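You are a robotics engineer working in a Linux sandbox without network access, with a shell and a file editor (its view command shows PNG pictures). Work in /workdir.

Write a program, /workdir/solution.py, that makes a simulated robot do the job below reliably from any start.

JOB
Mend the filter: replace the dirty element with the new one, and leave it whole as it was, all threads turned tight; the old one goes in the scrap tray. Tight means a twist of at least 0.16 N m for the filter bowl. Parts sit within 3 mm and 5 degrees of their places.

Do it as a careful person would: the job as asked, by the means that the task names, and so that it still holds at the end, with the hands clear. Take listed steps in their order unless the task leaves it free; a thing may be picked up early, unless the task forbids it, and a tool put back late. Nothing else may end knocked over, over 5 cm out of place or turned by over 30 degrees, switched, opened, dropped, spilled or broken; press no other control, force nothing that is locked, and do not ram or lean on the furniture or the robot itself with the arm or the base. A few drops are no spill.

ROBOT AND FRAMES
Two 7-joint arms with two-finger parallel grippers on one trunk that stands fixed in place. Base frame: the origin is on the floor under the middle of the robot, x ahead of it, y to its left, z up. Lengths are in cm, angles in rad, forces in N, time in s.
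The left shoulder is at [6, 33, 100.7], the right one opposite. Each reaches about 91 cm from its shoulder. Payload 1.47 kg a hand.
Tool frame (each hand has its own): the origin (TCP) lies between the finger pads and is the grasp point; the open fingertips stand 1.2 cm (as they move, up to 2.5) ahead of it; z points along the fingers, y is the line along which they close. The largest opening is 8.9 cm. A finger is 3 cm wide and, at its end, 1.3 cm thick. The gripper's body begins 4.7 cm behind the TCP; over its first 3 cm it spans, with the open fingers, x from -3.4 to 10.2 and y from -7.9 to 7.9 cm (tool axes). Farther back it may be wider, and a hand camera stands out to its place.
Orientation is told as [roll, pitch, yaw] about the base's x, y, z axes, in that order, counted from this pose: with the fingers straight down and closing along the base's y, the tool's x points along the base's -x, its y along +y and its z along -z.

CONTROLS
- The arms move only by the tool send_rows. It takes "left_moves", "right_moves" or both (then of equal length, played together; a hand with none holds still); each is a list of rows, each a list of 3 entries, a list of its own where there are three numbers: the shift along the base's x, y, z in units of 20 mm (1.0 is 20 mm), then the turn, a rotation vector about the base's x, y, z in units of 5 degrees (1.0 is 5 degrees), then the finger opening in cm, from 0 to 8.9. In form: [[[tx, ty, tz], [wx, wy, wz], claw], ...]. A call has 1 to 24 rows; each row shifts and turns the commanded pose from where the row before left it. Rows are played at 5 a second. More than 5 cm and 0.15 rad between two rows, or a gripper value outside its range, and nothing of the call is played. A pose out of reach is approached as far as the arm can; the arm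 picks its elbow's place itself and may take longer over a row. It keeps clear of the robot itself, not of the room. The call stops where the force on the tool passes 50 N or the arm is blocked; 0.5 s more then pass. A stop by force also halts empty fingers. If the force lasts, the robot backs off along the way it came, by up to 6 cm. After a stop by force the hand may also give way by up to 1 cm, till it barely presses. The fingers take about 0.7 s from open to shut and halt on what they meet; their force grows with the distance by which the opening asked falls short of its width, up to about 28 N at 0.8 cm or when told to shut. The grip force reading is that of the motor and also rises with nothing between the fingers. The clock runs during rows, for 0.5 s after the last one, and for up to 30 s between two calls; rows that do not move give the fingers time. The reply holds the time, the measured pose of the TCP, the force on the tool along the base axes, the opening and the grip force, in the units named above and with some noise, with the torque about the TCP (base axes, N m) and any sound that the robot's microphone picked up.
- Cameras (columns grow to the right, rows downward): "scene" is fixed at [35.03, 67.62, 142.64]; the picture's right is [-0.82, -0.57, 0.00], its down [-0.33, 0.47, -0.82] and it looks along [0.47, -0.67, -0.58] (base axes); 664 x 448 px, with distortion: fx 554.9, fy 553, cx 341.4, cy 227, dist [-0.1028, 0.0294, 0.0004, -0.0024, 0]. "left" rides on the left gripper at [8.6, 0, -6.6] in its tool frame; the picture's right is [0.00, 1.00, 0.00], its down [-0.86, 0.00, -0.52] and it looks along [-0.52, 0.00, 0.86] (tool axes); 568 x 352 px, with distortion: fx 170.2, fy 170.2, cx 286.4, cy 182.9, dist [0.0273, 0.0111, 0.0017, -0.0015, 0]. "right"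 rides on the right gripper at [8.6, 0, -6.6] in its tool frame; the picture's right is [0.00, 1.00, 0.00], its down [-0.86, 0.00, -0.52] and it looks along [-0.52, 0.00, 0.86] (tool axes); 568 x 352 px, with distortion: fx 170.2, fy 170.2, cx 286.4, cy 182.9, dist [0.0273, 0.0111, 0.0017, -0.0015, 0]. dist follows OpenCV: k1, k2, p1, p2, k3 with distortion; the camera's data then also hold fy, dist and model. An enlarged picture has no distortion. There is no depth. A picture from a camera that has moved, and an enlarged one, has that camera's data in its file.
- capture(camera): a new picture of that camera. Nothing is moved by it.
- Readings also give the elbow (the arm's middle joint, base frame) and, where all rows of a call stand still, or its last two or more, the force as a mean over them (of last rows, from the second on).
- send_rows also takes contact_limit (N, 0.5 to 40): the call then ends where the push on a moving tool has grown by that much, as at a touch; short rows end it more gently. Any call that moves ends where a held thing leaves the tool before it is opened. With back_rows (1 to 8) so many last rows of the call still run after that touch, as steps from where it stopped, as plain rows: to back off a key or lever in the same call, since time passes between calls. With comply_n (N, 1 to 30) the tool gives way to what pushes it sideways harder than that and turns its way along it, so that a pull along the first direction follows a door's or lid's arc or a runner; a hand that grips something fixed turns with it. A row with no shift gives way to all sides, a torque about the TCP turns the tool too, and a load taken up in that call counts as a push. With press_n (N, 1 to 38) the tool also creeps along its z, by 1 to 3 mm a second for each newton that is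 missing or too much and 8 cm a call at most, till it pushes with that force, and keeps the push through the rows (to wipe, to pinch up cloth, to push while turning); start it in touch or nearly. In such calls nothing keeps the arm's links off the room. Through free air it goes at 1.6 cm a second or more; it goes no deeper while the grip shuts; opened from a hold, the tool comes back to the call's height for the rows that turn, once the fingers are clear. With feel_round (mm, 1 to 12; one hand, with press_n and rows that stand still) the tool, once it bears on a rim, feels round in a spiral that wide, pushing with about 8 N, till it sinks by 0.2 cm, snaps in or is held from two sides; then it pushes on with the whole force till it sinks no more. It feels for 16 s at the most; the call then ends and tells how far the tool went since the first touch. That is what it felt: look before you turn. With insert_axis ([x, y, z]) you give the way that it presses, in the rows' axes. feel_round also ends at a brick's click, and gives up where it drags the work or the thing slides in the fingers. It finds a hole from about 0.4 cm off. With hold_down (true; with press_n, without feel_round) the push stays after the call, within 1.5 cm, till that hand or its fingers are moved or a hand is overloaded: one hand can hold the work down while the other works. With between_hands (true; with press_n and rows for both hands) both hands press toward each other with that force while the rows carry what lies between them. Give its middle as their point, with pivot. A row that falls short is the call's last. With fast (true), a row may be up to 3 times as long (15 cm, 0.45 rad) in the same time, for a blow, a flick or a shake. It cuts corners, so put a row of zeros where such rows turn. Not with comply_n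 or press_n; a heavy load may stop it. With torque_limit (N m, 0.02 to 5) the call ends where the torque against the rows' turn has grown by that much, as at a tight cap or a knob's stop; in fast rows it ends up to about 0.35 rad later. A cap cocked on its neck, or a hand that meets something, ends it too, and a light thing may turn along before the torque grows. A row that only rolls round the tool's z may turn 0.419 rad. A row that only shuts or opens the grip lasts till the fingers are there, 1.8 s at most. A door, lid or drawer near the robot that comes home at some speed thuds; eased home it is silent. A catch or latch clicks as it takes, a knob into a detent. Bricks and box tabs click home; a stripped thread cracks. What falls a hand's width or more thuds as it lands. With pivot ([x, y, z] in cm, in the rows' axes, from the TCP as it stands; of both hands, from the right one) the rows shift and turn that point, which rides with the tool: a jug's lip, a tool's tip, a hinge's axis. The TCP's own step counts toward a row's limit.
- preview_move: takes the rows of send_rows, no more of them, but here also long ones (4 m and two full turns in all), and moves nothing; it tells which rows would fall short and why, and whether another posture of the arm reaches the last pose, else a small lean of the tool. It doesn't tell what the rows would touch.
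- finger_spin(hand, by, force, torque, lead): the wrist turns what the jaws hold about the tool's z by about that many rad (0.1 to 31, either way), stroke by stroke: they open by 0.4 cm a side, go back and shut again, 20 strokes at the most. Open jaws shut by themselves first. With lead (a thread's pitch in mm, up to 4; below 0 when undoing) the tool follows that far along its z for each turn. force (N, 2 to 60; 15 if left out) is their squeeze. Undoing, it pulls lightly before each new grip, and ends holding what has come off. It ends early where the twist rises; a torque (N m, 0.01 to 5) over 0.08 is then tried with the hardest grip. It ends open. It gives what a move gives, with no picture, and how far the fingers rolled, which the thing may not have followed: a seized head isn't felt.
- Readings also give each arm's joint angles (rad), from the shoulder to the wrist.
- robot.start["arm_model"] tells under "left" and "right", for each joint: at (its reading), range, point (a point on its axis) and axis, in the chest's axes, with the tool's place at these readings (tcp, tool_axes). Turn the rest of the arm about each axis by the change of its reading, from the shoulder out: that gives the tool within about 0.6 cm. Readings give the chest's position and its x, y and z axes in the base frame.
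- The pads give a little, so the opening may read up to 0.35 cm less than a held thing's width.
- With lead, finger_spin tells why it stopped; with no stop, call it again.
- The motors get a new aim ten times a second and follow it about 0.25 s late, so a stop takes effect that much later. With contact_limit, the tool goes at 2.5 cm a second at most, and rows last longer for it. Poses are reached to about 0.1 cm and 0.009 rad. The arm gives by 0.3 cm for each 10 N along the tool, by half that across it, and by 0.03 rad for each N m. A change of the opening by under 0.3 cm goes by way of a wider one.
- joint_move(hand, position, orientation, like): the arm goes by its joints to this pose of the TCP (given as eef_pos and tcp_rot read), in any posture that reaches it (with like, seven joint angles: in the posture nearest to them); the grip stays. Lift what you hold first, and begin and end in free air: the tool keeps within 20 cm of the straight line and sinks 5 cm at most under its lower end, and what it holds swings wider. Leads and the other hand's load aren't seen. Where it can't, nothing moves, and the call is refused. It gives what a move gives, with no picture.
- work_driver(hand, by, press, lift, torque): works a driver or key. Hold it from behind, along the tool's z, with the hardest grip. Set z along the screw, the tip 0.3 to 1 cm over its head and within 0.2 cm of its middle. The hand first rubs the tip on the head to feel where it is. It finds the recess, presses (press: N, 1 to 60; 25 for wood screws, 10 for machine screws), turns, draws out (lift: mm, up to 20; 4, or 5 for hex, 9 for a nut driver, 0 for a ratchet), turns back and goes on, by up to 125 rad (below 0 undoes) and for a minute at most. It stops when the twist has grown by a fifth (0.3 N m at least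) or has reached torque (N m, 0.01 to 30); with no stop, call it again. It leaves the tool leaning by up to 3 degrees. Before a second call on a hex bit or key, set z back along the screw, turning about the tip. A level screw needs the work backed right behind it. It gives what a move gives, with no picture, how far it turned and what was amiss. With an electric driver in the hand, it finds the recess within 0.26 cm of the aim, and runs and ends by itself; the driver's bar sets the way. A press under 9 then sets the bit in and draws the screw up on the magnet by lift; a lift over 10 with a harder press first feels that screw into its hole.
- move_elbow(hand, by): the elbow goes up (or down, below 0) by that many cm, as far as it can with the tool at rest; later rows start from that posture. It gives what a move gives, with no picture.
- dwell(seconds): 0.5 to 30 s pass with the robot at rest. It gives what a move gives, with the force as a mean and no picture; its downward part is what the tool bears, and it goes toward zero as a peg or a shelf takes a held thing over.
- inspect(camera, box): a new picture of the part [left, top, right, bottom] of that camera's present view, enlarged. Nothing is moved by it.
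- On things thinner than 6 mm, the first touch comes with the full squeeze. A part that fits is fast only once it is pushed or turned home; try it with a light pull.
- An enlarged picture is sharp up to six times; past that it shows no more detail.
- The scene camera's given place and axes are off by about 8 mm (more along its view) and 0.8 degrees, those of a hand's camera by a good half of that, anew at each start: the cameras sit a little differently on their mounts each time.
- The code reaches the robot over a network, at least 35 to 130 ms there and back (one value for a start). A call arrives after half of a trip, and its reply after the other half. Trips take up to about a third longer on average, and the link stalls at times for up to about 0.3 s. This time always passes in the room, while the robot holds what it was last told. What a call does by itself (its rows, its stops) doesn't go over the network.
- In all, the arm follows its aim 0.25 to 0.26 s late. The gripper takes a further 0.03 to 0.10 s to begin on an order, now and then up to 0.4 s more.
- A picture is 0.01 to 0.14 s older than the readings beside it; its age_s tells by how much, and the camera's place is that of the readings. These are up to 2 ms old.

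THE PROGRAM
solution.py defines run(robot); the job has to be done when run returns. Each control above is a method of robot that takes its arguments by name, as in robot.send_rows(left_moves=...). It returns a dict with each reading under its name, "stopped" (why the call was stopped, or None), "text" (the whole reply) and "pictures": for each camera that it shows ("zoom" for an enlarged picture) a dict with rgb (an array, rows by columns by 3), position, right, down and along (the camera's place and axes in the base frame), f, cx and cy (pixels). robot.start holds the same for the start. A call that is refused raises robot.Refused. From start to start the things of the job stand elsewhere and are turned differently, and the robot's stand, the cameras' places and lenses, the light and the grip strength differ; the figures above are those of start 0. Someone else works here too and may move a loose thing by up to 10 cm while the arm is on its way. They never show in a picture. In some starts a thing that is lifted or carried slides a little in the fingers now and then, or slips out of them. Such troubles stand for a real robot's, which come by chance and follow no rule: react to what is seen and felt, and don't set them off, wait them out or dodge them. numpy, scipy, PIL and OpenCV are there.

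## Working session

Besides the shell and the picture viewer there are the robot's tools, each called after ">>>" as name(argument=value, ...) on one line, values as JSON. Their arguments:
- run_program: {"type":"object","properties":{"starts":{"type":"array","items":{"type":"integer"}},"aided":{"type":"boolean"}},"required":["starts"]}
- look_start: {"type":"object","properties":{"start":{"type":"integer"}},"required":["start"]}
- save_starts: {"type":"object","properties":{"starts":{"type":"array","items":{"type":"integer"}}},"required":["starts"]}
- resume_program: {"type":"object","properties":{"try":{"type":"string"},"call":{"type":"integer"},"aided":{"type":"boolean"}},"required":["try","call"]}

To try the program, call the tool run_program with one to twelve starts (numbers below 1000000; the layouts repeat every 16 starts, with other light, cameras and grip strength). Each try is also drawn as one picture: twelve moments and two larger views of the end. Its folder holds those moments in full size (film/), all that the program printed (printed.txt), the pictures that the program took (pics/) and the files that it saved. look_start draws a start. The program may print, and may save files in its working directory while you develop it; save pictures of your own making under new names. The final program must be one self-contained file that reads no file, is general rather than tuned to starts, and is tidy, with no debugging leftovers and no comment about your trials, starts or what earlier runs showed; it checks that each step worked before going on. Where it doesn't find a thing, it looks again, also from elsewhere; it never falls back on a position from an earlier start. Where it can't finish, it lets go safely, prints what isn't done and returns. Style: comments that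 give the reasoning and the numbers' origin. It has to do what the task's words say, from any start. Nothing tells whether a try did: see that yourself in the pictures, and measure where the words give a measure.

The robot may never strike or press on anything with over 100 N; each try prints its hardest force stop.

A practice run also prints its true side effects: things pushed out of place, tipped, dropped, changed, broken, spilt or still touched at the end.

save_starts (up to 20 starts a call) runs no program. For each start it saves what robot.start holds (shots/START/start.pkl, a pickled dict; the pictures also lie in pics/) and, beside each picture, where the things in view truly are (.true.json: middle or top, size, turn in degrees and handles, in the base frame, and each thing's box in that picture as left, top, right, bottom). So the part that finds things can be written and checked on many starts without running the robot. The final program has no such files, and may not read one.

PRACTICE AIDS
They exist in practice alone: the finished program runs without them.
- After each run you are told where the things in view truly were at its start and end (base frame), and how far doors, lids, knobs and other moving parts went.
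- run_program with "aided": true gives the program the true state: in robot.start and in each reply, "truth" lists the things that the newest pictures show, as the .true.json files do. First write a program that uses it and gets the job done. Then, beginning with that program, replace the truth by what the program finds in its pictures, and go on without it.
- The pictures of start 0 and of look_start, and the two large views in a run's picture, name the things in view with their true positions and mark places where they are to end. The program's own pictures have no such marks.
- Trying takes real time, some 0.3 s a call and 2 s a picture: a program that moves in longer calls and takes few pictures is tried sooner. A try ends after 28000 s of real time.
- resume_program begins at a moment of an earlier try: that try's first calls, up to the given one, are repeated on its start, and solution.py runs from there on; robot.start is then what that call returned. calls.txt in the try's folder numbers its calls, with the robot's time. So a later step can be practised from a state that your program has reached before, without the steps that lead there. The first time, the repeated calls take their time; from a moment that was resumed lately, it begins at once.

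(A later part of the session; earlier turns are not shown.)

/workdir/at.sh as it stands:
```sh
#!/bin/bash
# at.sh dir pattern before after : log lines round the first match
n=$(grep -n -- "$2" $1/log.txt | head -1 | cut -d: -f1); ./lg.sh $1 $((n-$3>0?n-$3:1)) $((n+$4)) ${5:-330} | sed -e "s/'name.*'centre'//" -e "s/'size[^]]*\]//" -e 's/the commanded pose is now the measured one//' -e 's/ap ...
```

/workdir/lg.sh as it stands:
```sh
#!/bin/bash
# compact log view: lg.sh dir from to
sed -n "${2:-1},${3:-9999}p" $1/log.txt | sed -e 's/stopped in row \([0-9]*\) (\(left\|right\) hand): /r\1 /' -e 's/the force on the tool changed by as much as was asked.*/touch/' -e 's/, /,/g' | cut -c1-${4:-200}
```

>>> run_program(starts=[33,35,37,39,40,36,44,45,46,47,48,49], aided=true)

```text
start 33: the program ran to its end; ended at 345 s after 234 calls; force stops 0; side effects: none; picture: runs/019_start33/film.png
truly, at the start (base frame, cm): element middle [69.8, 25.3, 76.5], turned -150.0 degrees; filter bowl middle [68.5, 14.0, 83.0], turned -90.0 degrees; dirty element middle [68.5, 14.0, 82.0], turned -90.0 degrees; filter scrap top [61.0, -12.1, 74.4], turned -73.0 degrees; scrap tray middle [61.0, -12.1, 75.7], turned -73.0 degrees
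truly, at the end (base frame, cm): element middle [68.5, 13.9, 82.0], turned -120.0 degrees; filter bowl middle [68.5, 14.0, 83.0], turned -93.0 degrees; dirty element middle [60.8, -11.9, 76.9], turned -75.0 degrees; filter scrap top [61.0, -12.1, 74.4], turned -73.0 degrees; scrap tray middle [61.0, -12.1, 75.7], turned -73.0 degrees
done: find the parts
done: take the bowl off
done: put the dirty element in the scrap tray
done: fit the new element
the bowl was turned down with 0.45 N m
done: screw the bowl on tight

start 35: the program ran to its end; ended at 467 s after 406 calls; force stops 0; side effects: filter bowl on the floor; picture: runs/019_start35/film.png
truly, at the start (base frame, cm): element middle [74.7, 17.4, 76.5], turned -155.0 degrees; filter bowl middle [68.5, 9.0, 83.0], turned -90.0 degrees; dirty element middle [68.5, 9.0, 82.0], turned -90.0 degrees; filter scrap top [67.0, -20.7, 74.4], turned -95.0 degrees; scrap tray middle [67.0, -20.7, 75.7], turned -95.0 degrees
truly, at the end (base frame, cm): element middle [74.7, 17.4, 76.5], turned -155.0 degrees; filter bowl middle [45.8, -13.0, 2.7], turned 31.0 degrees; dirty element middle [68.5, 9.0, 82.0], turned -90.0 degrees; filter scrap top [67.0, -20.7, 74.4], turned -95.0 degrees; scrap tray middle [67.0, -20.7, 75.7], turned -95.0 degrees
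done: find the parts
the bowl has left the fingers
stopped, as the bowl could not be put in its place. Not done: take the bowl off; put the dirty element in the scrap tray; fit the new element; screw the bowl on tight

start 37: the program ran to its end; ended at 364 s after 245 calls; force stops 0; side effects: none; picture: runs/019_start37/film.png
truly, at the start (base frame, cm): element middle [73.5, 13.4, 76.5], turned -32.0 degrees; filter bowl middle [68.5, 4.0, 83.0], turned -90.0 degrees; dirty element middle [68.5, 4.0, 82.0], turned -90.0 degrees; filter scrap top [61.1, -13.6, 74.4], turned -110.0 degrees; scrap tray middle [61.1, -13.6, 75.7], turned -110.0 degrees
truly, at the end (base frame, cm): element middle [68.6, 4.0, 82.0], turned -45.0 degrees; filter bowl middle [68.5, 4.0, 83.0], turned -86.0 degrees; dirty element middle [60.9, -13.3, 76.9], turned -45.0 degrees; filter scrap top [61.1, -13.6, 74.4], turned -110.0 degrees; scrap tray middle [61.1, -13.6, 75.7], turned -110.0 degrees
done: find the parts
done: take the bowl off
done: put the dirty element in the scrap tray
done: fit the new element
the bowl was turned down with 0.26 N m
done: screw the bowl on tight

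start 39: the program ran to its end; ended at 368 s after 251 calls; force stops 0; side effects: none; picture: runs/019_start39/film.png
truly, at the start (base frame, cm): element middle [65.1, 32.1, 76.5], turned 103.0 degrees; filter bowl middle [68.5, 4.0, 83.0], turned -90.0 degrees; dirty element middle [68.5, 4.0, 82.0], turned -90.0 degrees; filter scrap top [72.0, -24.4, 74.4], turned -64.0 degrees; scrap tray middle [72.0, -24.4, 75.7], turned -64.0 degrees
truly, at the end (base frame, cm): element middle [68.4, 4.0, 82.0], turned 75.0 degrees; filter bowl middle [68.5, 4.0, 83.0], turned -83.0 degrees; dirty element middle [72.1, -24.0, 76.9], turned -120.0 degrees; filter scrap top [72.0, -24.4, 74.4], turned -64.0 degrees; scrap tray middle [72.0, -24.4, 75.7], turned -64.0 degrees
done: find the parts
done: take the bowl off
done: put the dirty element in the scrap tray
done: fit the new element
the bowl was turned down with 0.27 N m
done: screw the bowl on tight

start 40: the program ran to its end; ended at 394 s after 266 calls; force stops 0; side effects: none; picture: runs/019_start40/film.png
truly, at the start (base frame, cm): element middle [59.4, 19.7, 76.5], turned -43.0 degrees; filter bowl middle [68.5, 9.0, 83.0], turned -90.0 degrees; dirty element middle [68.5, 9.0, 82.0], turned -90.0 degrees; filter scrap top [67.2, -14.3, 74.4], turned -60.0 degrees; scrap tray middle [67.2, -14.3, 75.7], turned -60.0 degrees
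truly, at the end (base frame, cm): element middle [68.5, 8.9, 82.0], turned -67.0 degrees; filter bowl middle [68.5, 9.0, 83.0], turned -90.0 degrees; dirty element middle [67.0, -13.8, 76.9], turned -105.0 degrees; filter scrap top [67.2, -14.3, 74.4], turned -60.0 degrees; scrap tray middle [67.2, -14.3, 75.7], turned -60.0 degrees
done: find the parts
done: take the bowl off
done: put the dirty element in the scrap tray
done: fit the new element
the bowl was turned down with 0.27 N m
done: screw the bowl on tight

start 36: the program ran to its end; ended at 376 s after 242 calls; force stops 0; side effects: none; picture: runs/019_start36/film.png
truly, at the start (base frame, cm): element middle [70.4, 29.2, 76.5], turned -156.0 degrees; filter bowl middle [68.5, 14.0, 83.0], turned -90.0 degrees; dirty element middle [68.5, 14.0, 82.0], turned -90.0 degrees; filter scrap top [63.1, -8.5, 74.4], turned -81.0 degrees; plastic cup middle [35.0, 88.0, 90.8], turned -81.0 degrees; plastic cup middle [22.0, 88.0, 90.8], turned -90.0 degrees; cup stack middle [35.0, 88.0, 87.7], turned -81.0 degrees; cup stack middle [22.0, 88.0, 87.7], turned -90.0 degrees; scrap tray middle [63.1, -8.5, 75.7], turned -81.0 degrees; plastic cup middle [35.0, 101.0, 90.8], turned -63.0 degrees; cup stack middle [35.0, 101.0, 87.7], turned -63.0 degrees
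truly, at the end (base frame, cm): element middle [68.5, 13.9, 82.0], turned -110.0 degrees; filter bowl middle [68.5, 14.0, 83.0], turned -87.0 degrees; dirty element middle [62.9, -8.4, 76.9], turned 105.0 degrees; filter scrap top [63.1, -8.5, 74.4], turned -81.0 degrees; scrap tray middle [63.1, -8.5, 75.7], turned -81.0 degrees
done: find the parts
done: take the bowl off
done: put the dirty element in the scrap tray
done: fit the new element
the bowl was turned down with 0.26 N m
done: screw the bowl on tight

start 44: the program ran to its end; ended at 368 s after 246 calls; force stops 0; side effects: none; picture: runs/019_start44/film.png
truly, at the start (base frame, cm): element middle [59.3, 27.4, 76.5], turned 110.0 degrees; filter bowl middle [68.5, 14.0, 83.0], turned -90.0 degrees; dirty element middle [68.5, 14.0, 82.0], turned -90.0 degrees; filter scrap top [70.4, -9.6, 74.4], turned -77.0 degrees
truly, at the end (base frame, cm): element middle [68.5, 14.0, 82.0], turned 80.0 degrees; filter bowl middle [68.5, 14.0, 83.0], turned -88.0 degrees; dirty element middle [70.2, -9.6, 76.9], turned -46.0 degrees; filter scrap top [70.5, -9.6, 74.4], turned -77.0 degrees
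done: find the parts
done: take the bowl off
done: put the dirty element in the scrap tray
done: fit the new element
the bowl was turned down with 0.27 N m
done: screw the bowl on tight

start 45: the program ran to its end; ended at 383 s after 244 calls; force stops 0; side effects: none; picture: runs/019_start45/film.png
truly, at the start (base frame, cm): element middle [56.5, 19.2, 76.5], turned -44.0 degrees; filter bowl middle [68.5, 9.0, 83.0], turned -90.0 degrees; dirty element middle [68.5, 9.0, 82.0], turned -90.0 degrees; filter scrap top [69.1, -21.9, 74.4], turned -89.0 degrees
truly, at the end (base frame, cm): element middle [68.5, 9.0, 82.0], turned -44.0 degrees; filter bowl middle [68.5, 9.0, 83.0], turned -84.0 degrees; dirty element middle [68.8, -21.6, 76.9], turned -120.0 degrees; filter scrap top [69.1, -21.9, 74.4], turned -89.0 degrees; scrap tray middle [69.1, -21.9, 75.7], turned -89.0 degrees
done: find the parts
done: take the bowl off
done: put the dirty element in the scrap tray
done: fit the new element
the bowl was turned down with 0.26 N m
done: screw the bowl on tight

start 46: the program ran to its end; ended at 369 s after 257 calls; force stops 0; side effects: none; picture: runs/019_start46/film.png
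truly, at the start (base frame, cm): element middle [65.1, 22.5, 76.5], turned -65.0 degrees; filter bowl middle [68.5, 4.0, 83.0], turned -90.0 degrees; dirty element middle [68.5, 4.0, 82.0], turned -90.0 degrees; filter scrap top [63.1, -25.6, 74.4], turned -88.0 degrees
truly, at the end (base frame, cm): element middle [68.6, 4.0, 82.0], turned -78.0 degrees; filter bowl middle [68.5, 4.0, 83.0], turned -89.0 degrees; dirty element middle [62.9, -25.0, 76.9], turned -105.0 degrees; filter scrap top [63.1, -25.6, 74.4], turned -88.0 degrees; scrap tray middle [63.1, -25.6, 75.7], turned -88.0 degrees
done: find the parts
done: take the bowl off
done: put the dirty element in the scrap tray
done: fit the new element
the bowl was turned down with 0.27 N m
done: screw the bowl on tight

start 47: the program ran to its end; ended at 127 s after 110 calls; force stops 0; side effects: none; picture: runs/019_start47/film.png
truly, at the start (base frame, cm): element middle [69.7, 20.8, 76.5], turned -23.0 degrees; filter bowl middle [68.5, -1.0, 83.0], turned -90.0 degrees; dirty element middle [68.5, -1.0, 82.0], turned -90.0 degrees; filter scrap top [60.6, -24.3, 74.4], turned -120.0 degrees; plastic cup middle [35.0, 73.0, 90.8], turned -81.0 degrees; plastic cup middle [22.0, 73.0, 90.8], turned -90.0 degrees; cup stack middle [35.0, 73.0, 87.7], turned -81.0 degrees; cup stack middle [22.0, 73.0, 87.7], turned -90.0 degrees; plastic cup middle [35.0, 86.0, 90.8], turned -63.0 degrees; scrap tray middle [60.6, -24.3, 75.7], turned -120.0 degrees; plastic cup middle [22.0, 86.0, 90.8], turned -72.0 degrees; cup stack middle [35.0, 86.0, 87.7], turned -63.0 degrees; cup stack middle [22.0, 86.0, 87.7], turned -72.0 degrees; duct tape middle [55.0, 80.0, 82.4], turned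 0.0 degrees
truly, at the end (base frame, cm): element middle [69.7, 20.8, 76.5], turned -23.0 degrees; filter bowl middle [68.5, -1.0, 83.1], turned 33.0 degrees; dirty element middle [68.5, -1.0, 82.0], turned -90.0 degrees; filter scrap top [60.6, -24.3, 74.4], turned -120.0 degrees; scrap tray middle [60.6, -24.3, 75.7], turned -120.0 degrees
stopped, as the left camera does not show the bowl from enough sides. Not done: find the parts; take the bowl off; put the dirty element in the scrap tray; fit the new element; screw the bowl on tight
the hands are not clear, as the left hand did not get where it was sent

start 48: the program ran to its end; ended at 382 s after 265 calls; force stops 0; side effects: none; picture: runs/019_start48/film.png
truly, at the start (base frame, cm): element middle [72.9, 20.5, 76.5], turned 51.0 degrees; filter bowl middle [68.5, 4.0, 83.0], turned -90.0 degrees; dirty element middle [68.5, 4.0, 82.0], turned -90.0 degrees; filter scrap top [62.3, -18.3, 74.4], turned -122.0 degrees; scrap tray middle [62.3, -18.3, 75.7], turned -122.0 degrees
truly, at the end (base frame, cm): element middle [68.5, 3.9, 82.0], turned 46.0 degrees; filter bowl middle [68.5, 4.0, 83.0], turned -87.0 degrees; dirty element middle [62.3, -18.2, 76.9], turned -120.0 degrees; filter scrap top [62.3, -18.4, 74.4], turned -122.0 degrees; scrap tray middle [62.3, -18.4, 75.7], turned -122.0 degrees
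done: find the parts
done: take the bowl off
done: put the dirty element in the scrap tray
the new element has left the fingers
done: fit the new element
the bowl was turned down with 0.26 N m
done: screw the bowl on tight

start 49: the program ran to its end; ended at 350 s after 239 calls; force stops 0; side effects: none; picture: runs/019_start49/film.png
truly, at the start (base frame, cm): element middle [69.8, 25.3, 76.5], turned -150.0 degrees; filter bowl middle [68.5, 14.0, 83.0], turned -90.0 degrees; dirty element middle [68.5, 14.0, 82.0], turned -90.0 degrees; filter scrap top [61.0, -12.1, 74.4], turned -73.0 degrees; scrap tray middle [61.0, -12.1, 75.7], turned -73.0 degrees
truly, at the end (base frame, cm): element middle [68.4, 14.0, 82.0], turned 180.0 degrees; filter bowl middle [68.5, 14.0, 83.0], turned -87.0 degrees; dirty element middle [61.2, -11.9, 76.9], turned -90.0 degrees; filter scrap top [61.0, -12.1, 74.4], turned -73.0 degrees; scrap tray middle [61.0, -12.1, 75.7], turned -73.0 degrees
done: find the parts
done: take the bowl off
done: put the dirty element in the scrap tray
done: fit the new element
the bowl was turned down with 0.28 N m
done: screw the bowl on tight
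```

```bash
cd /workdir && python3 sumr.py 'runs/019*' | cut -c1-330; ./lg.sh runs/019_start47 1 999 260 | head -70
```

```text
019_start33 spots 21 miss 0 lowest hit 0.62 top miss 0.00 load [0.5, 0.73, 0.96, 0.75] slid [] q0 0.9 q6 2.75 F 5 Tz 0.40 []
019_start35 spots 207 miss 188 lowest hit 0.62 top miss 0.50 load None slid [] q0 1.0 q6 2.81 F 4 Tz 0.06 ['87:travel/move the held thing left the tool; ', 'the bowl has left the fingers', 'stopped, as the bowl could not be put in its place. Not done: take the bowl off; put']
019_start36 spots 21 miss 0 lowest hit 0.68 top miss 0.00 load [0.85, 0.87, 0.98, 0.81] slid [[-0.0, -0.0, 0.4]] q0 0.9 q6 2.75 F 5 Tz 0.31 []
019_start37 spots 21 miss 0 lowest hit 0.62 top miss 0.00 load [0.75, 0.93, 0.91, 0.97, 0.48] slid [[0.0, -0.1, 2.1], [-0.1, 0.1, 0.3]] q0 0.9 q6 2.75 F 6 Tz 0.29 ['161:carry/put it sank and bears again, or is']
019_start39 spots 21 miss 0 lowest hit 0.60 top miss 0.00 load [0.51, 0.81, 0.9, 0.86, 0.82] slid [[0.0, 0.0, 1.8]] q0 0.9 q6 2.75 F 6 Tz 0.27 ['167:carry/put it sank and bears again, or is']
019_start40 spots 23 miss 1 lowest hit 0.65 top miss 0.00 load [0.78, 0.81, 0.86, 0.85, 0.8] slid [] q0 0.9 q6 2.81 F 7 Tz 0.28 ['171:carry/put it sank and bears again, or is']
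019_start44 spots 21 miss 0 lowest hit 0.57 top miss 0.00 load [0.8, 0.96, 0.99, 0.93, 0.75] slid [[-0.0, 0.0, 0.8], [-0.2, 0.0, 0.2]] q0 0.9 q6 2.75 F 11 Tz 0.28 ['159:>> the left tool went since the first touch: [0.06']
019_start45 spots 21 miss 0 lowest hit 0.65 top miss 0.00 load [0.63, 0.95, 0.91, 0.88, 0.76] slid [[-0.1, 0.0, 0.8], [-0.3, -0.1, 0.2], [0.0, 0.0, 0.6]] q0 0.9 q6 2.76 F 4 Tz 0.28 ['164:carry/put it sank and bears again, or is']
019_start46 spots 21 miss 0 lowest hit 0.65 top miss 0.00 load [0.59, 0.91, 0.93, 0.87, 0.79] slid [] q0 0.9 q6 2.75 F 6 Tz 0.30 ['168:carry/put it sank and bears again, or is']
019_start47 spots 50 miss 49 lowest hit 0.51 top miss 0.40 load None slid [] q0 0.7 q6 2.76 F 28 Tz 0.05 ['stopped, as the left camera does not show the bowl from enough sides. Not done: find', 'the hands are not clear, as the left hand did not get where it was sent']
019_start48 spots 24 miss 0 lowest hit 0.65 top miss 0.00 load [0.68, 1.0, 0.98, 0.8] slid [[0.1, 0.0, -0.3]] q0 0.9 q6 2.75 F 4 Tz 0.28 ['the new element has left the fingers']
019_start49 spots 21 miss 0 lowest hit 0.65 top miss 0.00 load [0.62, 0.7, 0.99, 0.69] slid [] q0 0.9 q6 2.75 F 5 Tz 0.27 []
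1 6.5 l persist/survey/unfold 0 [42.03,32.97,105.69] [-0.002,-0.002,0.4] F [0.1,-0.4,-0.1] Tz 0.02 w 8.86 q [0.188,-0.061,1.367,-2.681]  
2 8.7 r persist/survey/unfold 0 [41.99,-33.03,105.7] [-0.004,0.0,-0.398] F [0.4,0.2,0.1] Tz -0.01 w 8.87 q [0.194,-0.066,1.37,-2.681]  
3 11.1 l survey/travel/move 5 [57.07,20.07,105.76] [-0.001,0.002,0.15] F [-0.4,0.4,-0.7] Tz 0.0 w 8.86 q [0.304,0.014,1.398,-2.752]  
6 14.2 l survey/travel/move 5 [57.02,-0.02,105.67] [0.004,0.001,-0.176] F [-0.8,-0.1,-0.6] Tz 0.03 w 8.86 q [0.506,-0.056,1.539,-2.714]  
   FIT 3 spot bowl left share 0.20 [75.0,-1.54,70.96] tilt 0.0 err [6.5,-0.54,-12.04] (0,-90.0) 
   FIT 5 spot bowl left share 0.22 [74.93,-1.54,71.1] tilt 0.0 err [6.43,-0.54,-11.9] (0,-90.0) 
15 25.2 l find/travel/move 5 [57.08,19.99,105.7] [-0.003,-0.002,0.146] F [0.4,-0.5,-0.2] Tz 0.0 w 8.86 q [0.255,0.003,1.393,-2.749]  
   FIT 7 spot bowl left share 0.22 [74.53,-6.35,72.02] tilt 0.0 err [6.03,-5.35,-10.98] (0,-90.0) 
   FIT 8 spot bowl left share 0.22 [70.29,-1.55,72.29] tilt 0.0 err [1.79,-0.55,-10.71] (0,-90.0) 
   FIT 9 spot bowl left share 0.17 [76.68,-0.43,72.53] tilt 0.0 err [8.18,0.57,-10.47] (0,-90.0) 
   FIT 10 spot bowl left share 0.22 [39.44,44.22,71.37] tilt 0.0 err [-29.06,45.22,-11.63] (0,-90.0) 
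22 31.9 l find/travel/move 5 [57.15,0.07,105.7] [0.002,0.004,-0.173] F [-0.6,0.2,-0.4] Tz -0.01 w 8.86 q [0.469,-0.079,1.545,-2.702]  
   FIT 12 spot bowl left share 0.26 [74.66,-1.52,71.52] tilt 0.0 err [6.16,-0.52,-11.48] (0,-90.0) 
   FIT 13 spot bowl left share 0.16 [47.09,40.83,70.52] tilt 0.0 err [-21.41,41.83,-12.48] (0,-90.0) 
27 38.8 l find/travel/move 11 [57.13,40.96,105.66] [0.002,-0.002,0.555] F [-0.2,-0.1,-0.5] Tz -0.01 w 8.86 q [0.023,0.024,1.384,-2.759]  
   FIT 15 spot bowl left share 0.09 [37.89,60.89,71.8] tilt 0.0 err [-30.61,61.89,-11.2] (0,-90.0) 
   FIT 16 spot bowl left share 0.08 [36.62,58.22,70.39] tilt 0.0 err [-31.88,59.22,-12.61] (0,-90.0) 
   FIT 17 spot bowl left share 0.12 [68.53,0.88,68.96] tilt 0.0 err [0.03,1.88,-14.04] (0,-90.0) 
33 44.6 l park/travel/move 6 [42.06,32.96,105.73] [0.002,-0.001,1.197] F [-0.6,0.1,0.4] Tz 0.0 w 8.86 q [0.07,-0.024,1.37,-1.92]  
34 46.3 l travel/park/unfold 0 [42.02,32.97,105.71] [0.004,0.0,0.403] F [0.2,-0.5,0.3] Tz 0.01 w 8.86 q [0.171,-0.058,1.37,-2.683]  
35 48.7 r find/travel/move 5 [57.0,-20.16,105.85] [-0.002,-0.005,-0.148] F [-0.1,-1.0,-0.7] Tz 0.03 w 8.87 q [0.312,0.009,1.393,-2.752]  
   FIT 19 spot bowl right share 0.25 [74.27,2.4,72.88] tilt 0.0 err [5.77,3.4,-10.12] (0,-90.0) 
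   FIT 20 spot bowl right share 0.21 [79.41,-1.41,69.15] tilt 0.0 err [10.91,-0.41,-13.85] (0,-90.0) 
   FIT 21 spot bowl right share 0.24 [71.75,-0.87,69.84] tilt 0.0 err [3.25,0.13,-13.16] (0,-90.0) 
   FIT 22 spot bowl right share 0.11 [78.49,-4.4,70.82] tilt 0.0 err [9.99,-3.4,-12.18] (0,-90.0) 
42 54.8 r find/travel/move 5 [56.93,-0.07,105.71] [-0.003,0.002,0.173] F [-0.3,0.8,0.1] Tz 0.0 w 8.87 q [0.508,-0.052,1.539,-2.714]  
   FIT 24 spot bowl right share 0.26 [75.25,-1.87,71.62] tilt 0.0 err [6.75,-0.87,-11.38] (0,-90.0) 
   FIT 25 spot bowl right share 0.14 [85.67,27.13,68.8] tilt 0.0 err [17.17,28.13,-14.2] (0,-90.0) 
   FIT 26 spot bowl right share 0.25 [70.73,-1.64,72.97] tilt 0.0 err [2.23,-0.64,-10.03] (0,-90.0) 
48 62.0 r find/travel/move 11 [56.98,-40.85,105.79] [0.006,0.001,-0.557] F [-0.3,-0.1,0.4] Tz -0.02 w 8.87 q [0.024,0.03,1.388,-2.761]  
   FIT 28 spot bowl right share 0.20 [77.22,-7.72,72.49] tilt 0.0 err [8.72,-6.72,-10.51] (0,-90.0) 
   FIT 29 spot bowl right share 0.19 [76.77,-3.89,68.88] tilt 0.0 err [8.27,-2.89,-14.12] (0,-90.0) 
   FIT 30 spot bowl right share 0.18 [76.65,-0.57,72.33] tilt 0.0 err [8.15,0.43,-10.67] (0,-90.0) 
   FIT 31 spot bowl right share 0.24 [69.61,-0.43,73.74] tilt 0.0 err [1.11,0.57,-9.26] (0,-90.0) 
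55 68.9 r park/travel/move 6 [42.12,-33.13,105.77] [0.002,-0.005,-1.201] F [-0.6,0.3,-0.1] Tz 0.01 w 8.87 q [0.112,-0.04,1.367,-1.906]  
56 71.3 r travel/park/unfold 0 [41.98,-33.03,105.67] [0.003,0.002,-0.398] F [0.4,0.1,-0.4] Tz -0.03 w 8.87 q [0.166,-0.052,1.368,-2.693]  
57 76.1 l find/travel/move 20 [64.04,19.98,105.69] [0.0,-0.003,2.92] F [-0.2,1.0,0.4] Tz 0.01 w 8.86 q [0.237,0.012,1.508,-0.007]  
   FIT 33 spot bowl left share 0.26 [67.04,-5.97,73.07] tilt 0.0 err [-1.46,-4.97,-9.93] (0,-90.0) 
   FIT 34 spot bowl left share 0.09 [45.87,49.67,70.46] tilt 0.0 err [-22.63,50.67,-12.54] (0,-90.0) 
   FIT 35 spot bowl left share 0.19 [65.37,-12.51,70.6] tilt 0.0 err [-3.13,-11.51,-12.4] (0,-90.0) 
   FIT 36 spot bowl left share 0.08 [61.27,-17.88,72.12] tilt 0.0 err [-7.23,-16.88,-10.88] (0,-90.0) 
64 82.0 l find/travel/move 5 [64.05,-0.01,105.72] [0.0,0.068,2.623] F [-0.2,0.4,-0.8] Tz -0.01 w 8.86 q [0.49,-0.054,1.644,0.016]  
65 82.8 l find/travel/move 1 [64.03,-0.04,105.68] [0.002,0.068,2.623] F [0.9,0.2,-0.2] Tz -0.02 w 8.86 q [0.49,-0.052,1.642,0.016]  
   FIT 38 spot bowl left share 0.18 [42.41,-2.08,70.12] tilt 0.0 err [-26.09,-1.08,-12.88] (0,-90.0) 
   FIT 39 spot bowl left share 0.23 [74.24,-3.45,72.25] tilt 0.0 err [5.74,-2.45,-10.75] (0,-90.0) 
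   FIT 40 spot bowl left share 0.19 [88.92,27.86,69.11] tilt 0.0 err [20.42,28.86,-13.89] (0,-90.0) 
   FIT 41 spot bowl left share 0.51 [67.84,-0.49,72.2] tilt 0.0 err [-0.66,0.51,-10.8] (0,-90.0) 
72 92.6 l calibrate/travel/move 23 [63.58,1.84,105.68] [-0.211,-0.457,-0.051] F [0.8,0.5,-0.1] Tz 0.01 w 8.86 q [0.052,-0.194,0.738,-2.625]  
73 95.4 l calibrate/travel/move 7 [63.61,1.67,81.12] [-0.208,-0.459,-0.051] F [-0.4,-0.2,0.0] Tz 0.01 w 8.86 q [0.237,-0.536,0.173,-2.335]  
   FIT 43 spot bowl left share 0.13 [69.26,-1.24,70.91] tilt 0.0 err [0.76,-0.24,-12.09] (0,-90.0) 
   FIT 44 spot bowl left share 0.17 [86.94,-3.63,69.62] tilt 0.0 err [18.44,-2.63,-13.38] (0,-90.0) 
   FIT 45 spot bowl left share 0.20 [90.03,-13.94,71.13] tilt 0.0 err [21.53,-12.94,-11.87] (0,-90.0) 
   FIT 46 spot bowl left share 0.15 [87.45,-24.02,69.81] tilt 0.0 err [18.95,-23.02,-13.19] (0,-90.0) 
   FIT 47 spot bowl left share 0.23 [66.32,-35.54,70.46] tilt 0.0 err [-2.18,-34.54,-12.54] (0,-90.0) 
81 101.0 l calibrate/travel/move 1 [63.55,1.76,82.19] [-0.208,-0.459,-0.051] F [-0.2,0.2,-0.2] Tz -0.03 w 8.86 q [0.218,-0.525,0.194,-2.347]  
82 104.2 l calibrate/travel/move 13 [67.56,-0.78,82.91] [-0.018,-0.004,1.199] F [-11.6,2.9,8.6] Tz -0.01 w 8.86 q [0.456,-0.094,1.199,-1.401]  
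83 105.1 l calibrate/travel/move 1 [67.77,-0.85,82.86] [-0.011,0.003,1.206] F [-17.1,2.6,16.0] Tz -0.01 w 8.86 q [0.454,-0.089,1.223,-1.401]  
   FIT 49 spot bowl left share 0.22 [67.3,-1.38,74.96] tilt 0.0 err [-1.2,-0.38,-8.14] (0,-15.0) 
   FIT 50 spot bowl left share 0.21 [76.51,27.43,70.27] tilt 0.0 err [8.01,28.43,-12.83] (0,-15.0) 
   FIT 51 spot bowl left share 0.26 [90.4,23.67,70.13] tilt 0.0 err [21.9,24.67,-12.97] (0,-15.0) 
   FIT 52 spot bowl left share 0.21 [85.85,20.6,71.89] tilt 0.0 err [17.35,21.6,-11.21] (0,-15.0) 
   FIT 53 spot bowl left share 0.14 [77.22,39.75,70.79] tilt 0.0 err [8.72,40.75,-12.31] (0,-15.0) 
91 112.7 l calibrate/travel/move 14 [63.85,2.39,81.51] [0.035,0.499,2.649] F [0.2,-0.1,0.1] Tz 0.03 w 8.86 q [0.545,0.304,0.154,-0.272]  
92 113.5 l calibrate/travel/move 1 [63.6,1.94,81.03] [-0.004,0.502,2.646] F [0.5,0.5,-0.8] Tz -0.04 w 8.86 q [0.63,0.272,0.134,-0.208]  
   FIT 55 spot bowl left share 0.10 [67.01,-1.02,70.83] tilt 0.0 err [-1.49,-0.02,-12.27] (0,-13.0) 
   FIT 56 spot bowl left share 0.33 [70.34,31.07,70.26] tilt 0.0 err [1.84,32.07,-12.84] (0,-13.0) 
   FIT 57 spot bowl left share 0.16 [59.25,-20.75,69.4] tilt 0.0 err [-9.25,-19.75,-13.7] (0,-13.0) 
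   FIT 58 spot bowl left share 0.16 [90.24,19.78,70.96] tilt 0.0 err [21.74,20.78,-12.14] (0,-13.0) 
   FIT 59 spot bowl left share 0.25 [55.96,-27.04,69.44] tilt 0.0 err [-12.54,-26.04,-13.66] (0,-13.0) 
100 117.7 l calibrate/travel/move 1 [63.54,1.85,82.26] [-0.005,0.502,2.644] F [-0.1,0.3,0.2] Tz -0.01 w 8.86 q [0.642,0.264,0.157,-0.199]  
```

```bash
cd /workdir && ./at.sh runs/019_start35 "left the fingers" 8 36 200 | sed -e 's/q \[[^]]*\]//'
```

```text
80 128.5 l wind/grip_bowl/set_fingers 3 [68.49,8.99,84.22] [0.002,-0.004,-1.004] F [0.1,-0.1,0.2] Tz 0.06 w 6.56   
81 132.0 l wind/grip_bowl/roll 14 [68.56,9.13,84.17] [0.002,-0.001,0.278] F [-0.1,-0.2,-0.3] Tz 0.05 w 6.56   
82 133.1 l wind/grip_bowl/creep_to 3 [68.51,8.91,84.22] [0.0,-0.001,0.279] F [-0.4,0.8,-0.5] Tz -0.01 w 6.56   
83 134.4 l grip_bowl/grip/set_fingers 3 [68.49,8.99,84.21] [0.003,-0.002,0.281] F [0.8,3.0,3.2] Tz -0.01 w 5.17   
84 138.4 l unscrew/wind/roll 17 [68.47,8.92,84.33] [0.005,0.007,-1.345] F [1.4,2.4,1.4] Tz -0.02 w 5.17   
85 139.9 l take_bowl_off/unscrew/probe 5 [68.59,8.87,85.9] [0.002,0.002,-1.353] F [0.1,0.8,0.4] Tz 0.02 w 5.17   
86 142.1 l put/travel/move 3 [68.49,8.93,91.68] [0.0,0.005,-1.352] F [-0.5,0.0,-0.3] Tz 0.02 w 5.17   
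87 147.3 l put/travel/move 19 [56.54,7.9,91.95] [0.003,0.0,2.307] F [0.9,0.0,-0.6] Tz 0.02 w 0.02  STOP r19 the held thing left the tool; the commanded pose is now the meas
PRINT the bowl has left the fingers
88 148.6 l persist/recover/set_fingers 3 [56.54,7.9,91.96] [0.003,0.0,2.307] F [-0.1,-0.6,0.1] Tz -0.01 w 1.01   
89 152.4 l persist/recover/probe 8 [56.47,8.01,99.96] [0.003,0.0,2.307] F [-0.3,0.1,-0.2] Tz 0.0 w 1.01   
90 154.2 l persist/recover/set_fingers 3 [56.47,8.0,99.96] [0.003,0.0,2.307] F [-0.5,-0.8,-0.4] Tz 0.01 w 8.85   
   FIT 25 spot bowl left share 0.00 [55.18,7.76,78.4] tilt 0.0 err [9.38,20.76,75.7] (90,31.0) 
   FIT 26 spot bowl left share 0.26 [44.4,1.41,78.39] tilt 0.0 err [-1.4,14.41,75.69] (90,31.0) 
   FIT 27 spot bowl left share 0.19 [40.82,1.3,78.72] tilt 0.0 err [-4.98,14.3,76.02] (90,31.0) 
   FIT 28 spot bowl left share 0.15 [29.2,30.03,78.7] tilt 0.0 err [-16.6,43.03,76.0] (90,31.0) 
   FIT 29 spot bowl left share 0.19 [68.68,9.0,83.87] tilt 2.0 err [22.88,22.0,81.17] (90,31.0) 
   FIT 30 spot bowl left share 0.12 [40.66,1.44,76.58] tilt 90.0 err [-5.14,14.44,73.88] (90,31.0) 
   FIT 31 spot bowl left share 0.28 [73.1,7.67,76.89] tilt 90.0 err [27.3,20.67,74.19] (90,31.0) 
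   FIT 32 spot bowl left share 0.45 [47.32,28.55,76.6] tilt 90.0 err [1.52,41.55,73.9] (90,31.0) 
   FIT 33 spot bowl left share 0.42 [45.34,23.23,76.57] tilt 90.0 err [-0.46,36.23,73.87] (90,31.0) 
   FIT 35 spot bowl left share 0.00 [55.18,7.76,78.4] tilt 0.0 err [9.38,20.76,75.7] (90,31.0) 
   FIT 36 spot bowl left share 0.28 [44.41,1.44,78.39] tilt 0.0 err [-1.39,14.44,75.69] (90,31.0) 
   FIT 37 spot bowl left share 0.19 [40.82,1.3,78.72] tilt 0.0 err [-4.98,14.3,76.02] (90,31.0) 
   FIT 38 spot bowl left share 0.15 [29.2,30.03,78.7] tilt 0.0 err [-16.6,43.03,76.0] (90,31.0) 
   FIT 39 spot bowl left share 0.21 [68.69,9.0,83.83] tilt 2.1 err [22.89,22.0,81.13] (90,31.0) 
   FIT 40 spot bowl left share 0.13 [40.61,1.05,76.59] tilt 90.0 err [-5.19,14.05,73.89] (90,31.0) 
   FIT 41 spot bowl left share 0.29 [73.09,7.66,76.89] tilt 90.0 err [27.29,20.66,74.19] (90,31.0) 
   FIT 42 spot bowl left share 0.45 [45.34,23.22,76.57] tilt 90.0 err [-0.46,36.22,73.87] (90,31.0) 
   FIT 43 spot bowl left share 0.43 [47.32,28.55,76.6] tilt 90.0 err [1.52,41.55,73.9] (90,31.0) 
113 172.6 l find/travel/move 17 [56.5,7.88,99.96] [0.002,-0.002,-0.061] F [-0.9,0.5,-1.1] Tz 0.0 w 8.85   
114 173.6 l find/travel/move 2 [56.54,7.97,94.09] [0.002,0.0,-0.06] F [0.1,0.5,-1.1] Tz -0.02 w 8.85   
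   FIT 45 spot bowl left share 0.03 [57.8,6.57,78.7] tilt 0.0 err [12.0,19.57,76.0] (90,31.0) 
   FIT 46 spot bowl left share 0.30 [72.68,9.18,78.55] tilt 0.0 err [26.88,22.18,75.85] (90,31.0) 
   FIT 47 spot bowl left share 0.16 [71.39,12.95,78.55] tilt 0.0 err [25.59,25.95,75.85] (90,31.0) 
   FIT 48 spot bowl left share 0.15 [70.99,1.79,78.57] tilt 0.0 err [25.19,14.79,75.87] (90,31.0) 
   FIT 49 spot bowl left share 0.18 [68.68,8.99,82.96] tilt 2.0 err [22.88,21.99,80.26] (90,31.0) 
   FIT 50 spot bowl left share 0.26 [72.95,5.75,76.52] tilt 90.0 err [27.15,18.75,73.82] (90,31.0) 
   FIT 51 spot bowl left share 0.25 [73.19,12.34,76.45] tilt 90.0 err [27.39,25.34,73.75] (90,31.0) 
   FIT 52 spot bowl left share 0.16 [73.28,16.61,76.47] tilt 90.0 err [27.48,29.61,73.77] (90,31.0) 
   FIT 53 spot bowl left share 0.12 [66.32,1.0,77.03] tilt 90.0 err [20.52,14.0,74.33] (90,31.0) 
126 180.4 l find/travel/move 2 [56.61,7.77,98.64] [0.002,-0.002,-0.06] F [0.3,-0.8,-0.8] Tz -0.03 w 8.85   
127 185.1 l find/travel/move 20 [56.53,7.88,98.53] [0.002,0.0,2.681] F [0.8,-0.1,-0.7] Tz -0.01 w 8.85   
128 186.1 l find/travel/move 2 [56.44,8.01,93.99] [0.002,0.0,2.681] F [-0.4,-0.2,0.3] Tz -0.01 w 8.85   
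   FIT 55 spot bowl left share 0.00 [55.78,6.86,78.4] tilt 0.0 err [9.98,19.86,75.7] (90,31.0) 
```

View /workdir/runs/019_start35/film.png

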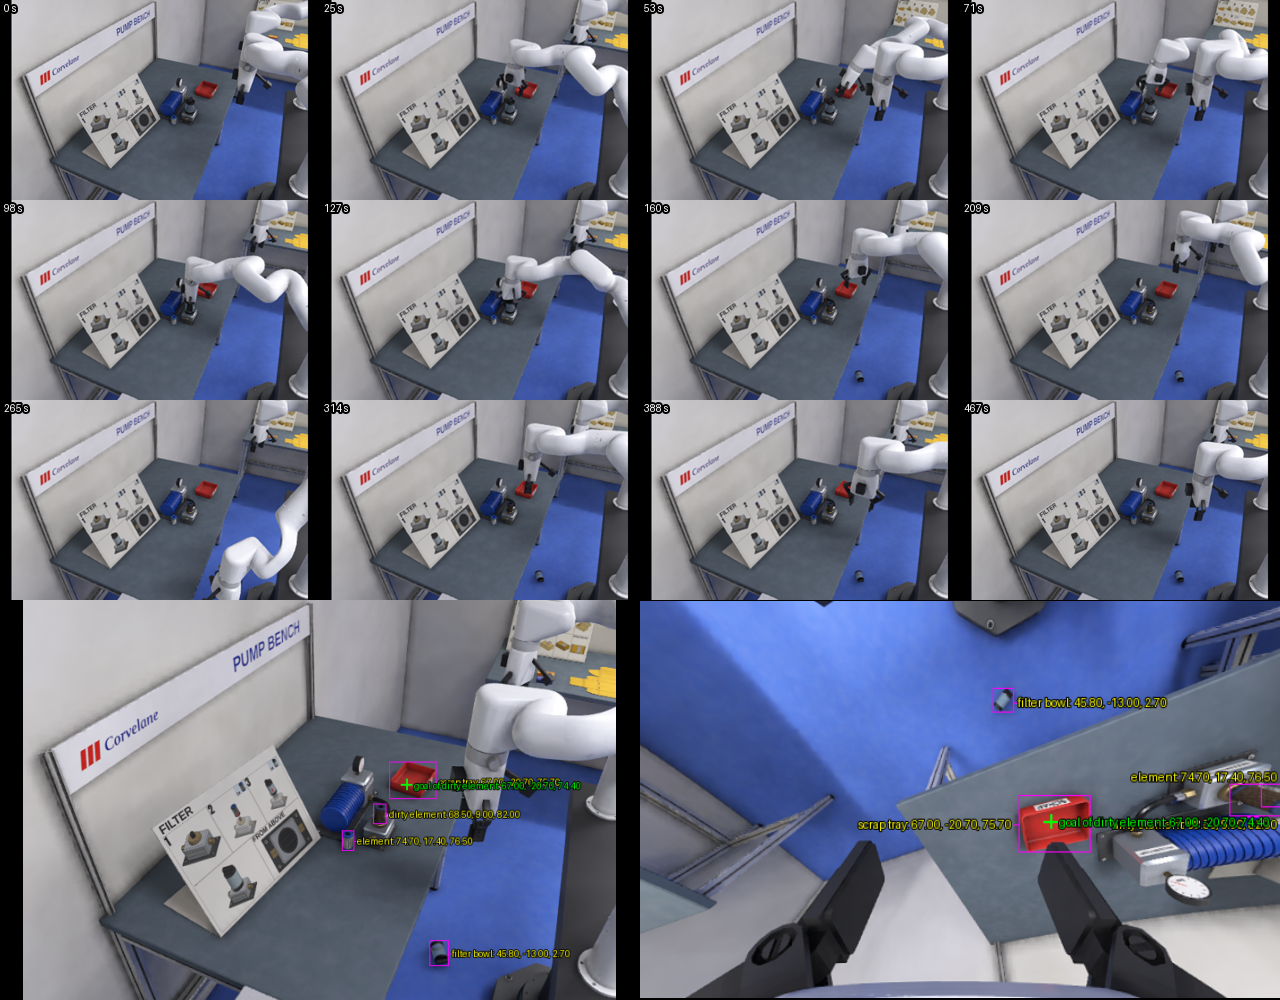

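```bash
cd /workdir && wc -l src/*.py && cat build.sh && cat src/a_head.py src/b_things.py
```

```text
  142 src/a_head.py
   49 src/b_things.py
  279 src/c_vision.py
  215 src/d_hand.py
  242 src/e_bench.py
  433 src/f_job.py
 1360 total
#!/bin/bash
# build.sh [extra dev files...]
cd /workdir; cat src/*.py "$@" > solution.py; python3 -m pyflakes solution.py 2>/dev/null | head; python3 -c "import ast;ast.parse(open('solution.py').read())"; wc -l solution.py
"""Replace the element of a vacuum filter.

The bowl is unscrewed and stood on the bench, the dirty element goes into the
scrap tray, the new one onto the spigot, and the bowl is screwed on again.
Every part is found with the hand cameras by fitting its outline, is looked at
again just before it is touched, and is set down by touch.

Lengths are in cm, angles in rad, forces in N and twists in N m; all are in the
base frame unless said otherwise.
"""
import itertools
import math
from collections import namedtuple

import cv2
import numpy as np
from scipy import ndimage
from scipy.spatial.transform import Rotation

UP = np.array([0.0, 0.0, 1.0])
TURN = 2 * math.pi


class Failed(Exception):
    """A step cannot be finished."""


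class Upset(Exception):
    """A part has left the fingers or a move was stopped: look again and go on from there."""


# ---------------------------------------------------------------------------
# Geometry
# ---------------------------------------------------------------------------

def norm(v):
    return np.linalg.norm(v, axis=-1)


def unit(v):
    return v / np.maximum(norm(v), 1e-9)[..., None]


def dot(a, b):
    return np.sum(a * b, axis=-1)


def apart(a, b):
    """Horizontal distance."""
    return norm((a - b)[..., :2])


def level(angle):
    """The horizontal unit vector with this bearing."""
    return np.stack([np.cos(angle), np.sin(angle), np.zeros_like(angle)], -1)


def bearing(v):
    return math.atan2(v[1], v[0])


def wrap(angle, period=TURN):
    return (angle + period / 2) % period - period / 2


def at_height(p, z):
    return np.array([p[0], p[1], z])


def rotation(vector):
    return Rotation.from_rotvec(vector).as_matrix()


def swing(a, b):
    """The shortest rotation vector that turns direction a into direction b."""
    normal = np.cross(a, b + [1e-7, 0, 0])
    return unit(normal) * math.atan2(norm(normal), dot(a, b))


def grid(*ranges):
    """All combinations of the values, one to a row."""
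    return np.stack(np.meshgrid(*ranges, indexing="ij"), -1).reshape(-1, len(ranges))


def around(reach, step):
    count = round(reach / step)
    return np.arange(-count, count + 1) * step


class Frame(namedtuple("Frame", "origin axes")):
    """A pose. A part's origin is the middle of its foot and its z points to its top."""

    @property
    def z(self):
        return self.axes[:, 2]

    @property
    def yaw(self):
        return bearing(self.axes[:, 0])

    def place(self, points):
        return self.origin + np.asarray(points) @ self.axes.T

    def __matmul__(self, inner):
        return Frame(self.place(inner.origin), self.axes @ inner.axes)

    def inverse(self):
        return Frame(-self.origin @ self.axes, self.axes.T)

    def shifted(self, by):
        return Frame(self.origin + by, self.axes)

    def turned(self, vector, pivot=None):
        pivot = self.origin if pivot is None else pivot
        turn = rotation(vector)
        return Frame(pivot + turn @ (self.origin - pivot), turn @ self.axes)

    def moved_to(self, origin, z):
        return Frame(origin, rotation(swing(self.z, z)) @ self.axes)


def upright(foot, yaw=0.0):
    return Frame(foot, rotation(UP * yaw))


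Box = namedtuple("Box", "frame low high")


def distance(points, boxes):
    """From each point to the nearest box; below zero inside one."""
    nearest = np.full(points.shape[:-1], np.inf)
    for frame, low, high in boxes:
        local = (points - frame.origin) @ frame.axes
        out = np.maximum(low - local, local - high)
        nearest = np.minimum(nearest, norm(np.maximum(out, 0)) + np.minimum(out.max(-1), 0))
    return nearest


def fill(low, high, step=2.0):
    """Points all through a box, its corners among them."""
    return grid(*[np.linspace(a, b, math.ceil(abs(b - a) / step) + 1) for a, b in zip(low, high)])


# ---------------------------------------------------------------------------
# The things of the job; their sizes were measured in enlarged pictures
# ---------------------------------------------------------------------------

# Each part is a cylinder with two coloured bands, and is known by their four rims. A rim has
# a height over the foot, a radius, and the side (+1 is up) on which its band lies; an outer
# rim also bounds an end face.
Rim = namedtuple("Rim", "height radius side outer")
# holds: how far over the foot the TCP may grip it.
Shape = namedtuple("Shape", "name length radius colour rims holds")

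BOWL = Shape("bowl", 9.0, 2.7, "black",
             (Rim(0.04, 2.74, 1, True), Rim(1.23, 2.59, -1, False),
              Rim(6.54, 2.62, 1, False), Rim(7.04, 2.65, -1, True)), (5.1,))
CAPS = (Rim(0.0, 1.55, 1, True), Rim(0.5, 1.45, -1, False),
        Rim(4.5, 1.54, 1, False), Rim(4.87, 1.54, -1, True))
NEW = Shape("new element", 5.0, 1.55, "bright blue", CAPS, (3.3, 4.2, 5.2))
OLD = Shape("dirty element", 5.0, 1.55, "dull blue", CAPS, (3.3, 4.2, 5.2))

# The step in a colour's layer (see View.layer) that makes a clear edge: about a third of
# that between a band and the grey bench.
EDGE = {"black": 0.35, "bright blue": 0.18, "dull blue": 0.08}

BOWL_SEAT = 4.5     # the tight bowl's foot, over the bench
BOSS_TOP = 5.5      # the brass boss, on which an element stands
SPIGOT_TOP = 7.1
PITCH = 0.2         # of the bowl's thread
THREAD_TURNS = 3
TRAY_SIZE = np.array([14.0, 11.0])
TRAY_RIM = 3.5
TRAY_FLOOR = 0.4

# The fixed machine as boxes (low corner, high corner). The origin is on the bench under the
# filter's axis, and x points from there squarely at the motor.
MACHINE = np.array([
    [(-4.0, -6.0, 0), (4.0, 6.0, 0.5)],             # the filter's plate
    [(-3.3, -4.0, 0), (3.3, 4.0, BOWL_SEAT)],       # its head
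    [(-1.0, -7.0, 0), (1.0, 5.5, 3.6)],             # its ports
    [(-2.2, -2.2, 0), (2.2, 2.2, BOSS_TOP)],
    [(-0.7, -0.7, 0), (0.7, 0.7, SPIGOT_TOP)],
    [(-0.7, -14.0, 0), (8.0, -7.0, 3.6)],           # hose
    [(7.0, -20.0, 0), (17.0, 7.0, 0.5)],            # the pump's plate
    [(7.7, -17.2, 0), (16.3, 5.3, 9.5)],            # motor and pump
    [(10.5, -16.5, 0), (13.8, -10.3, 16.4)],        # gauge
    [(20.0, -80.0, 0), (60.0, 80.0, 27.0)],         # the card stands behind the pump: keep out
])
MOTOR = np.array([12.0, -2.0, 4.8])                 # the middle of the blue motor
```

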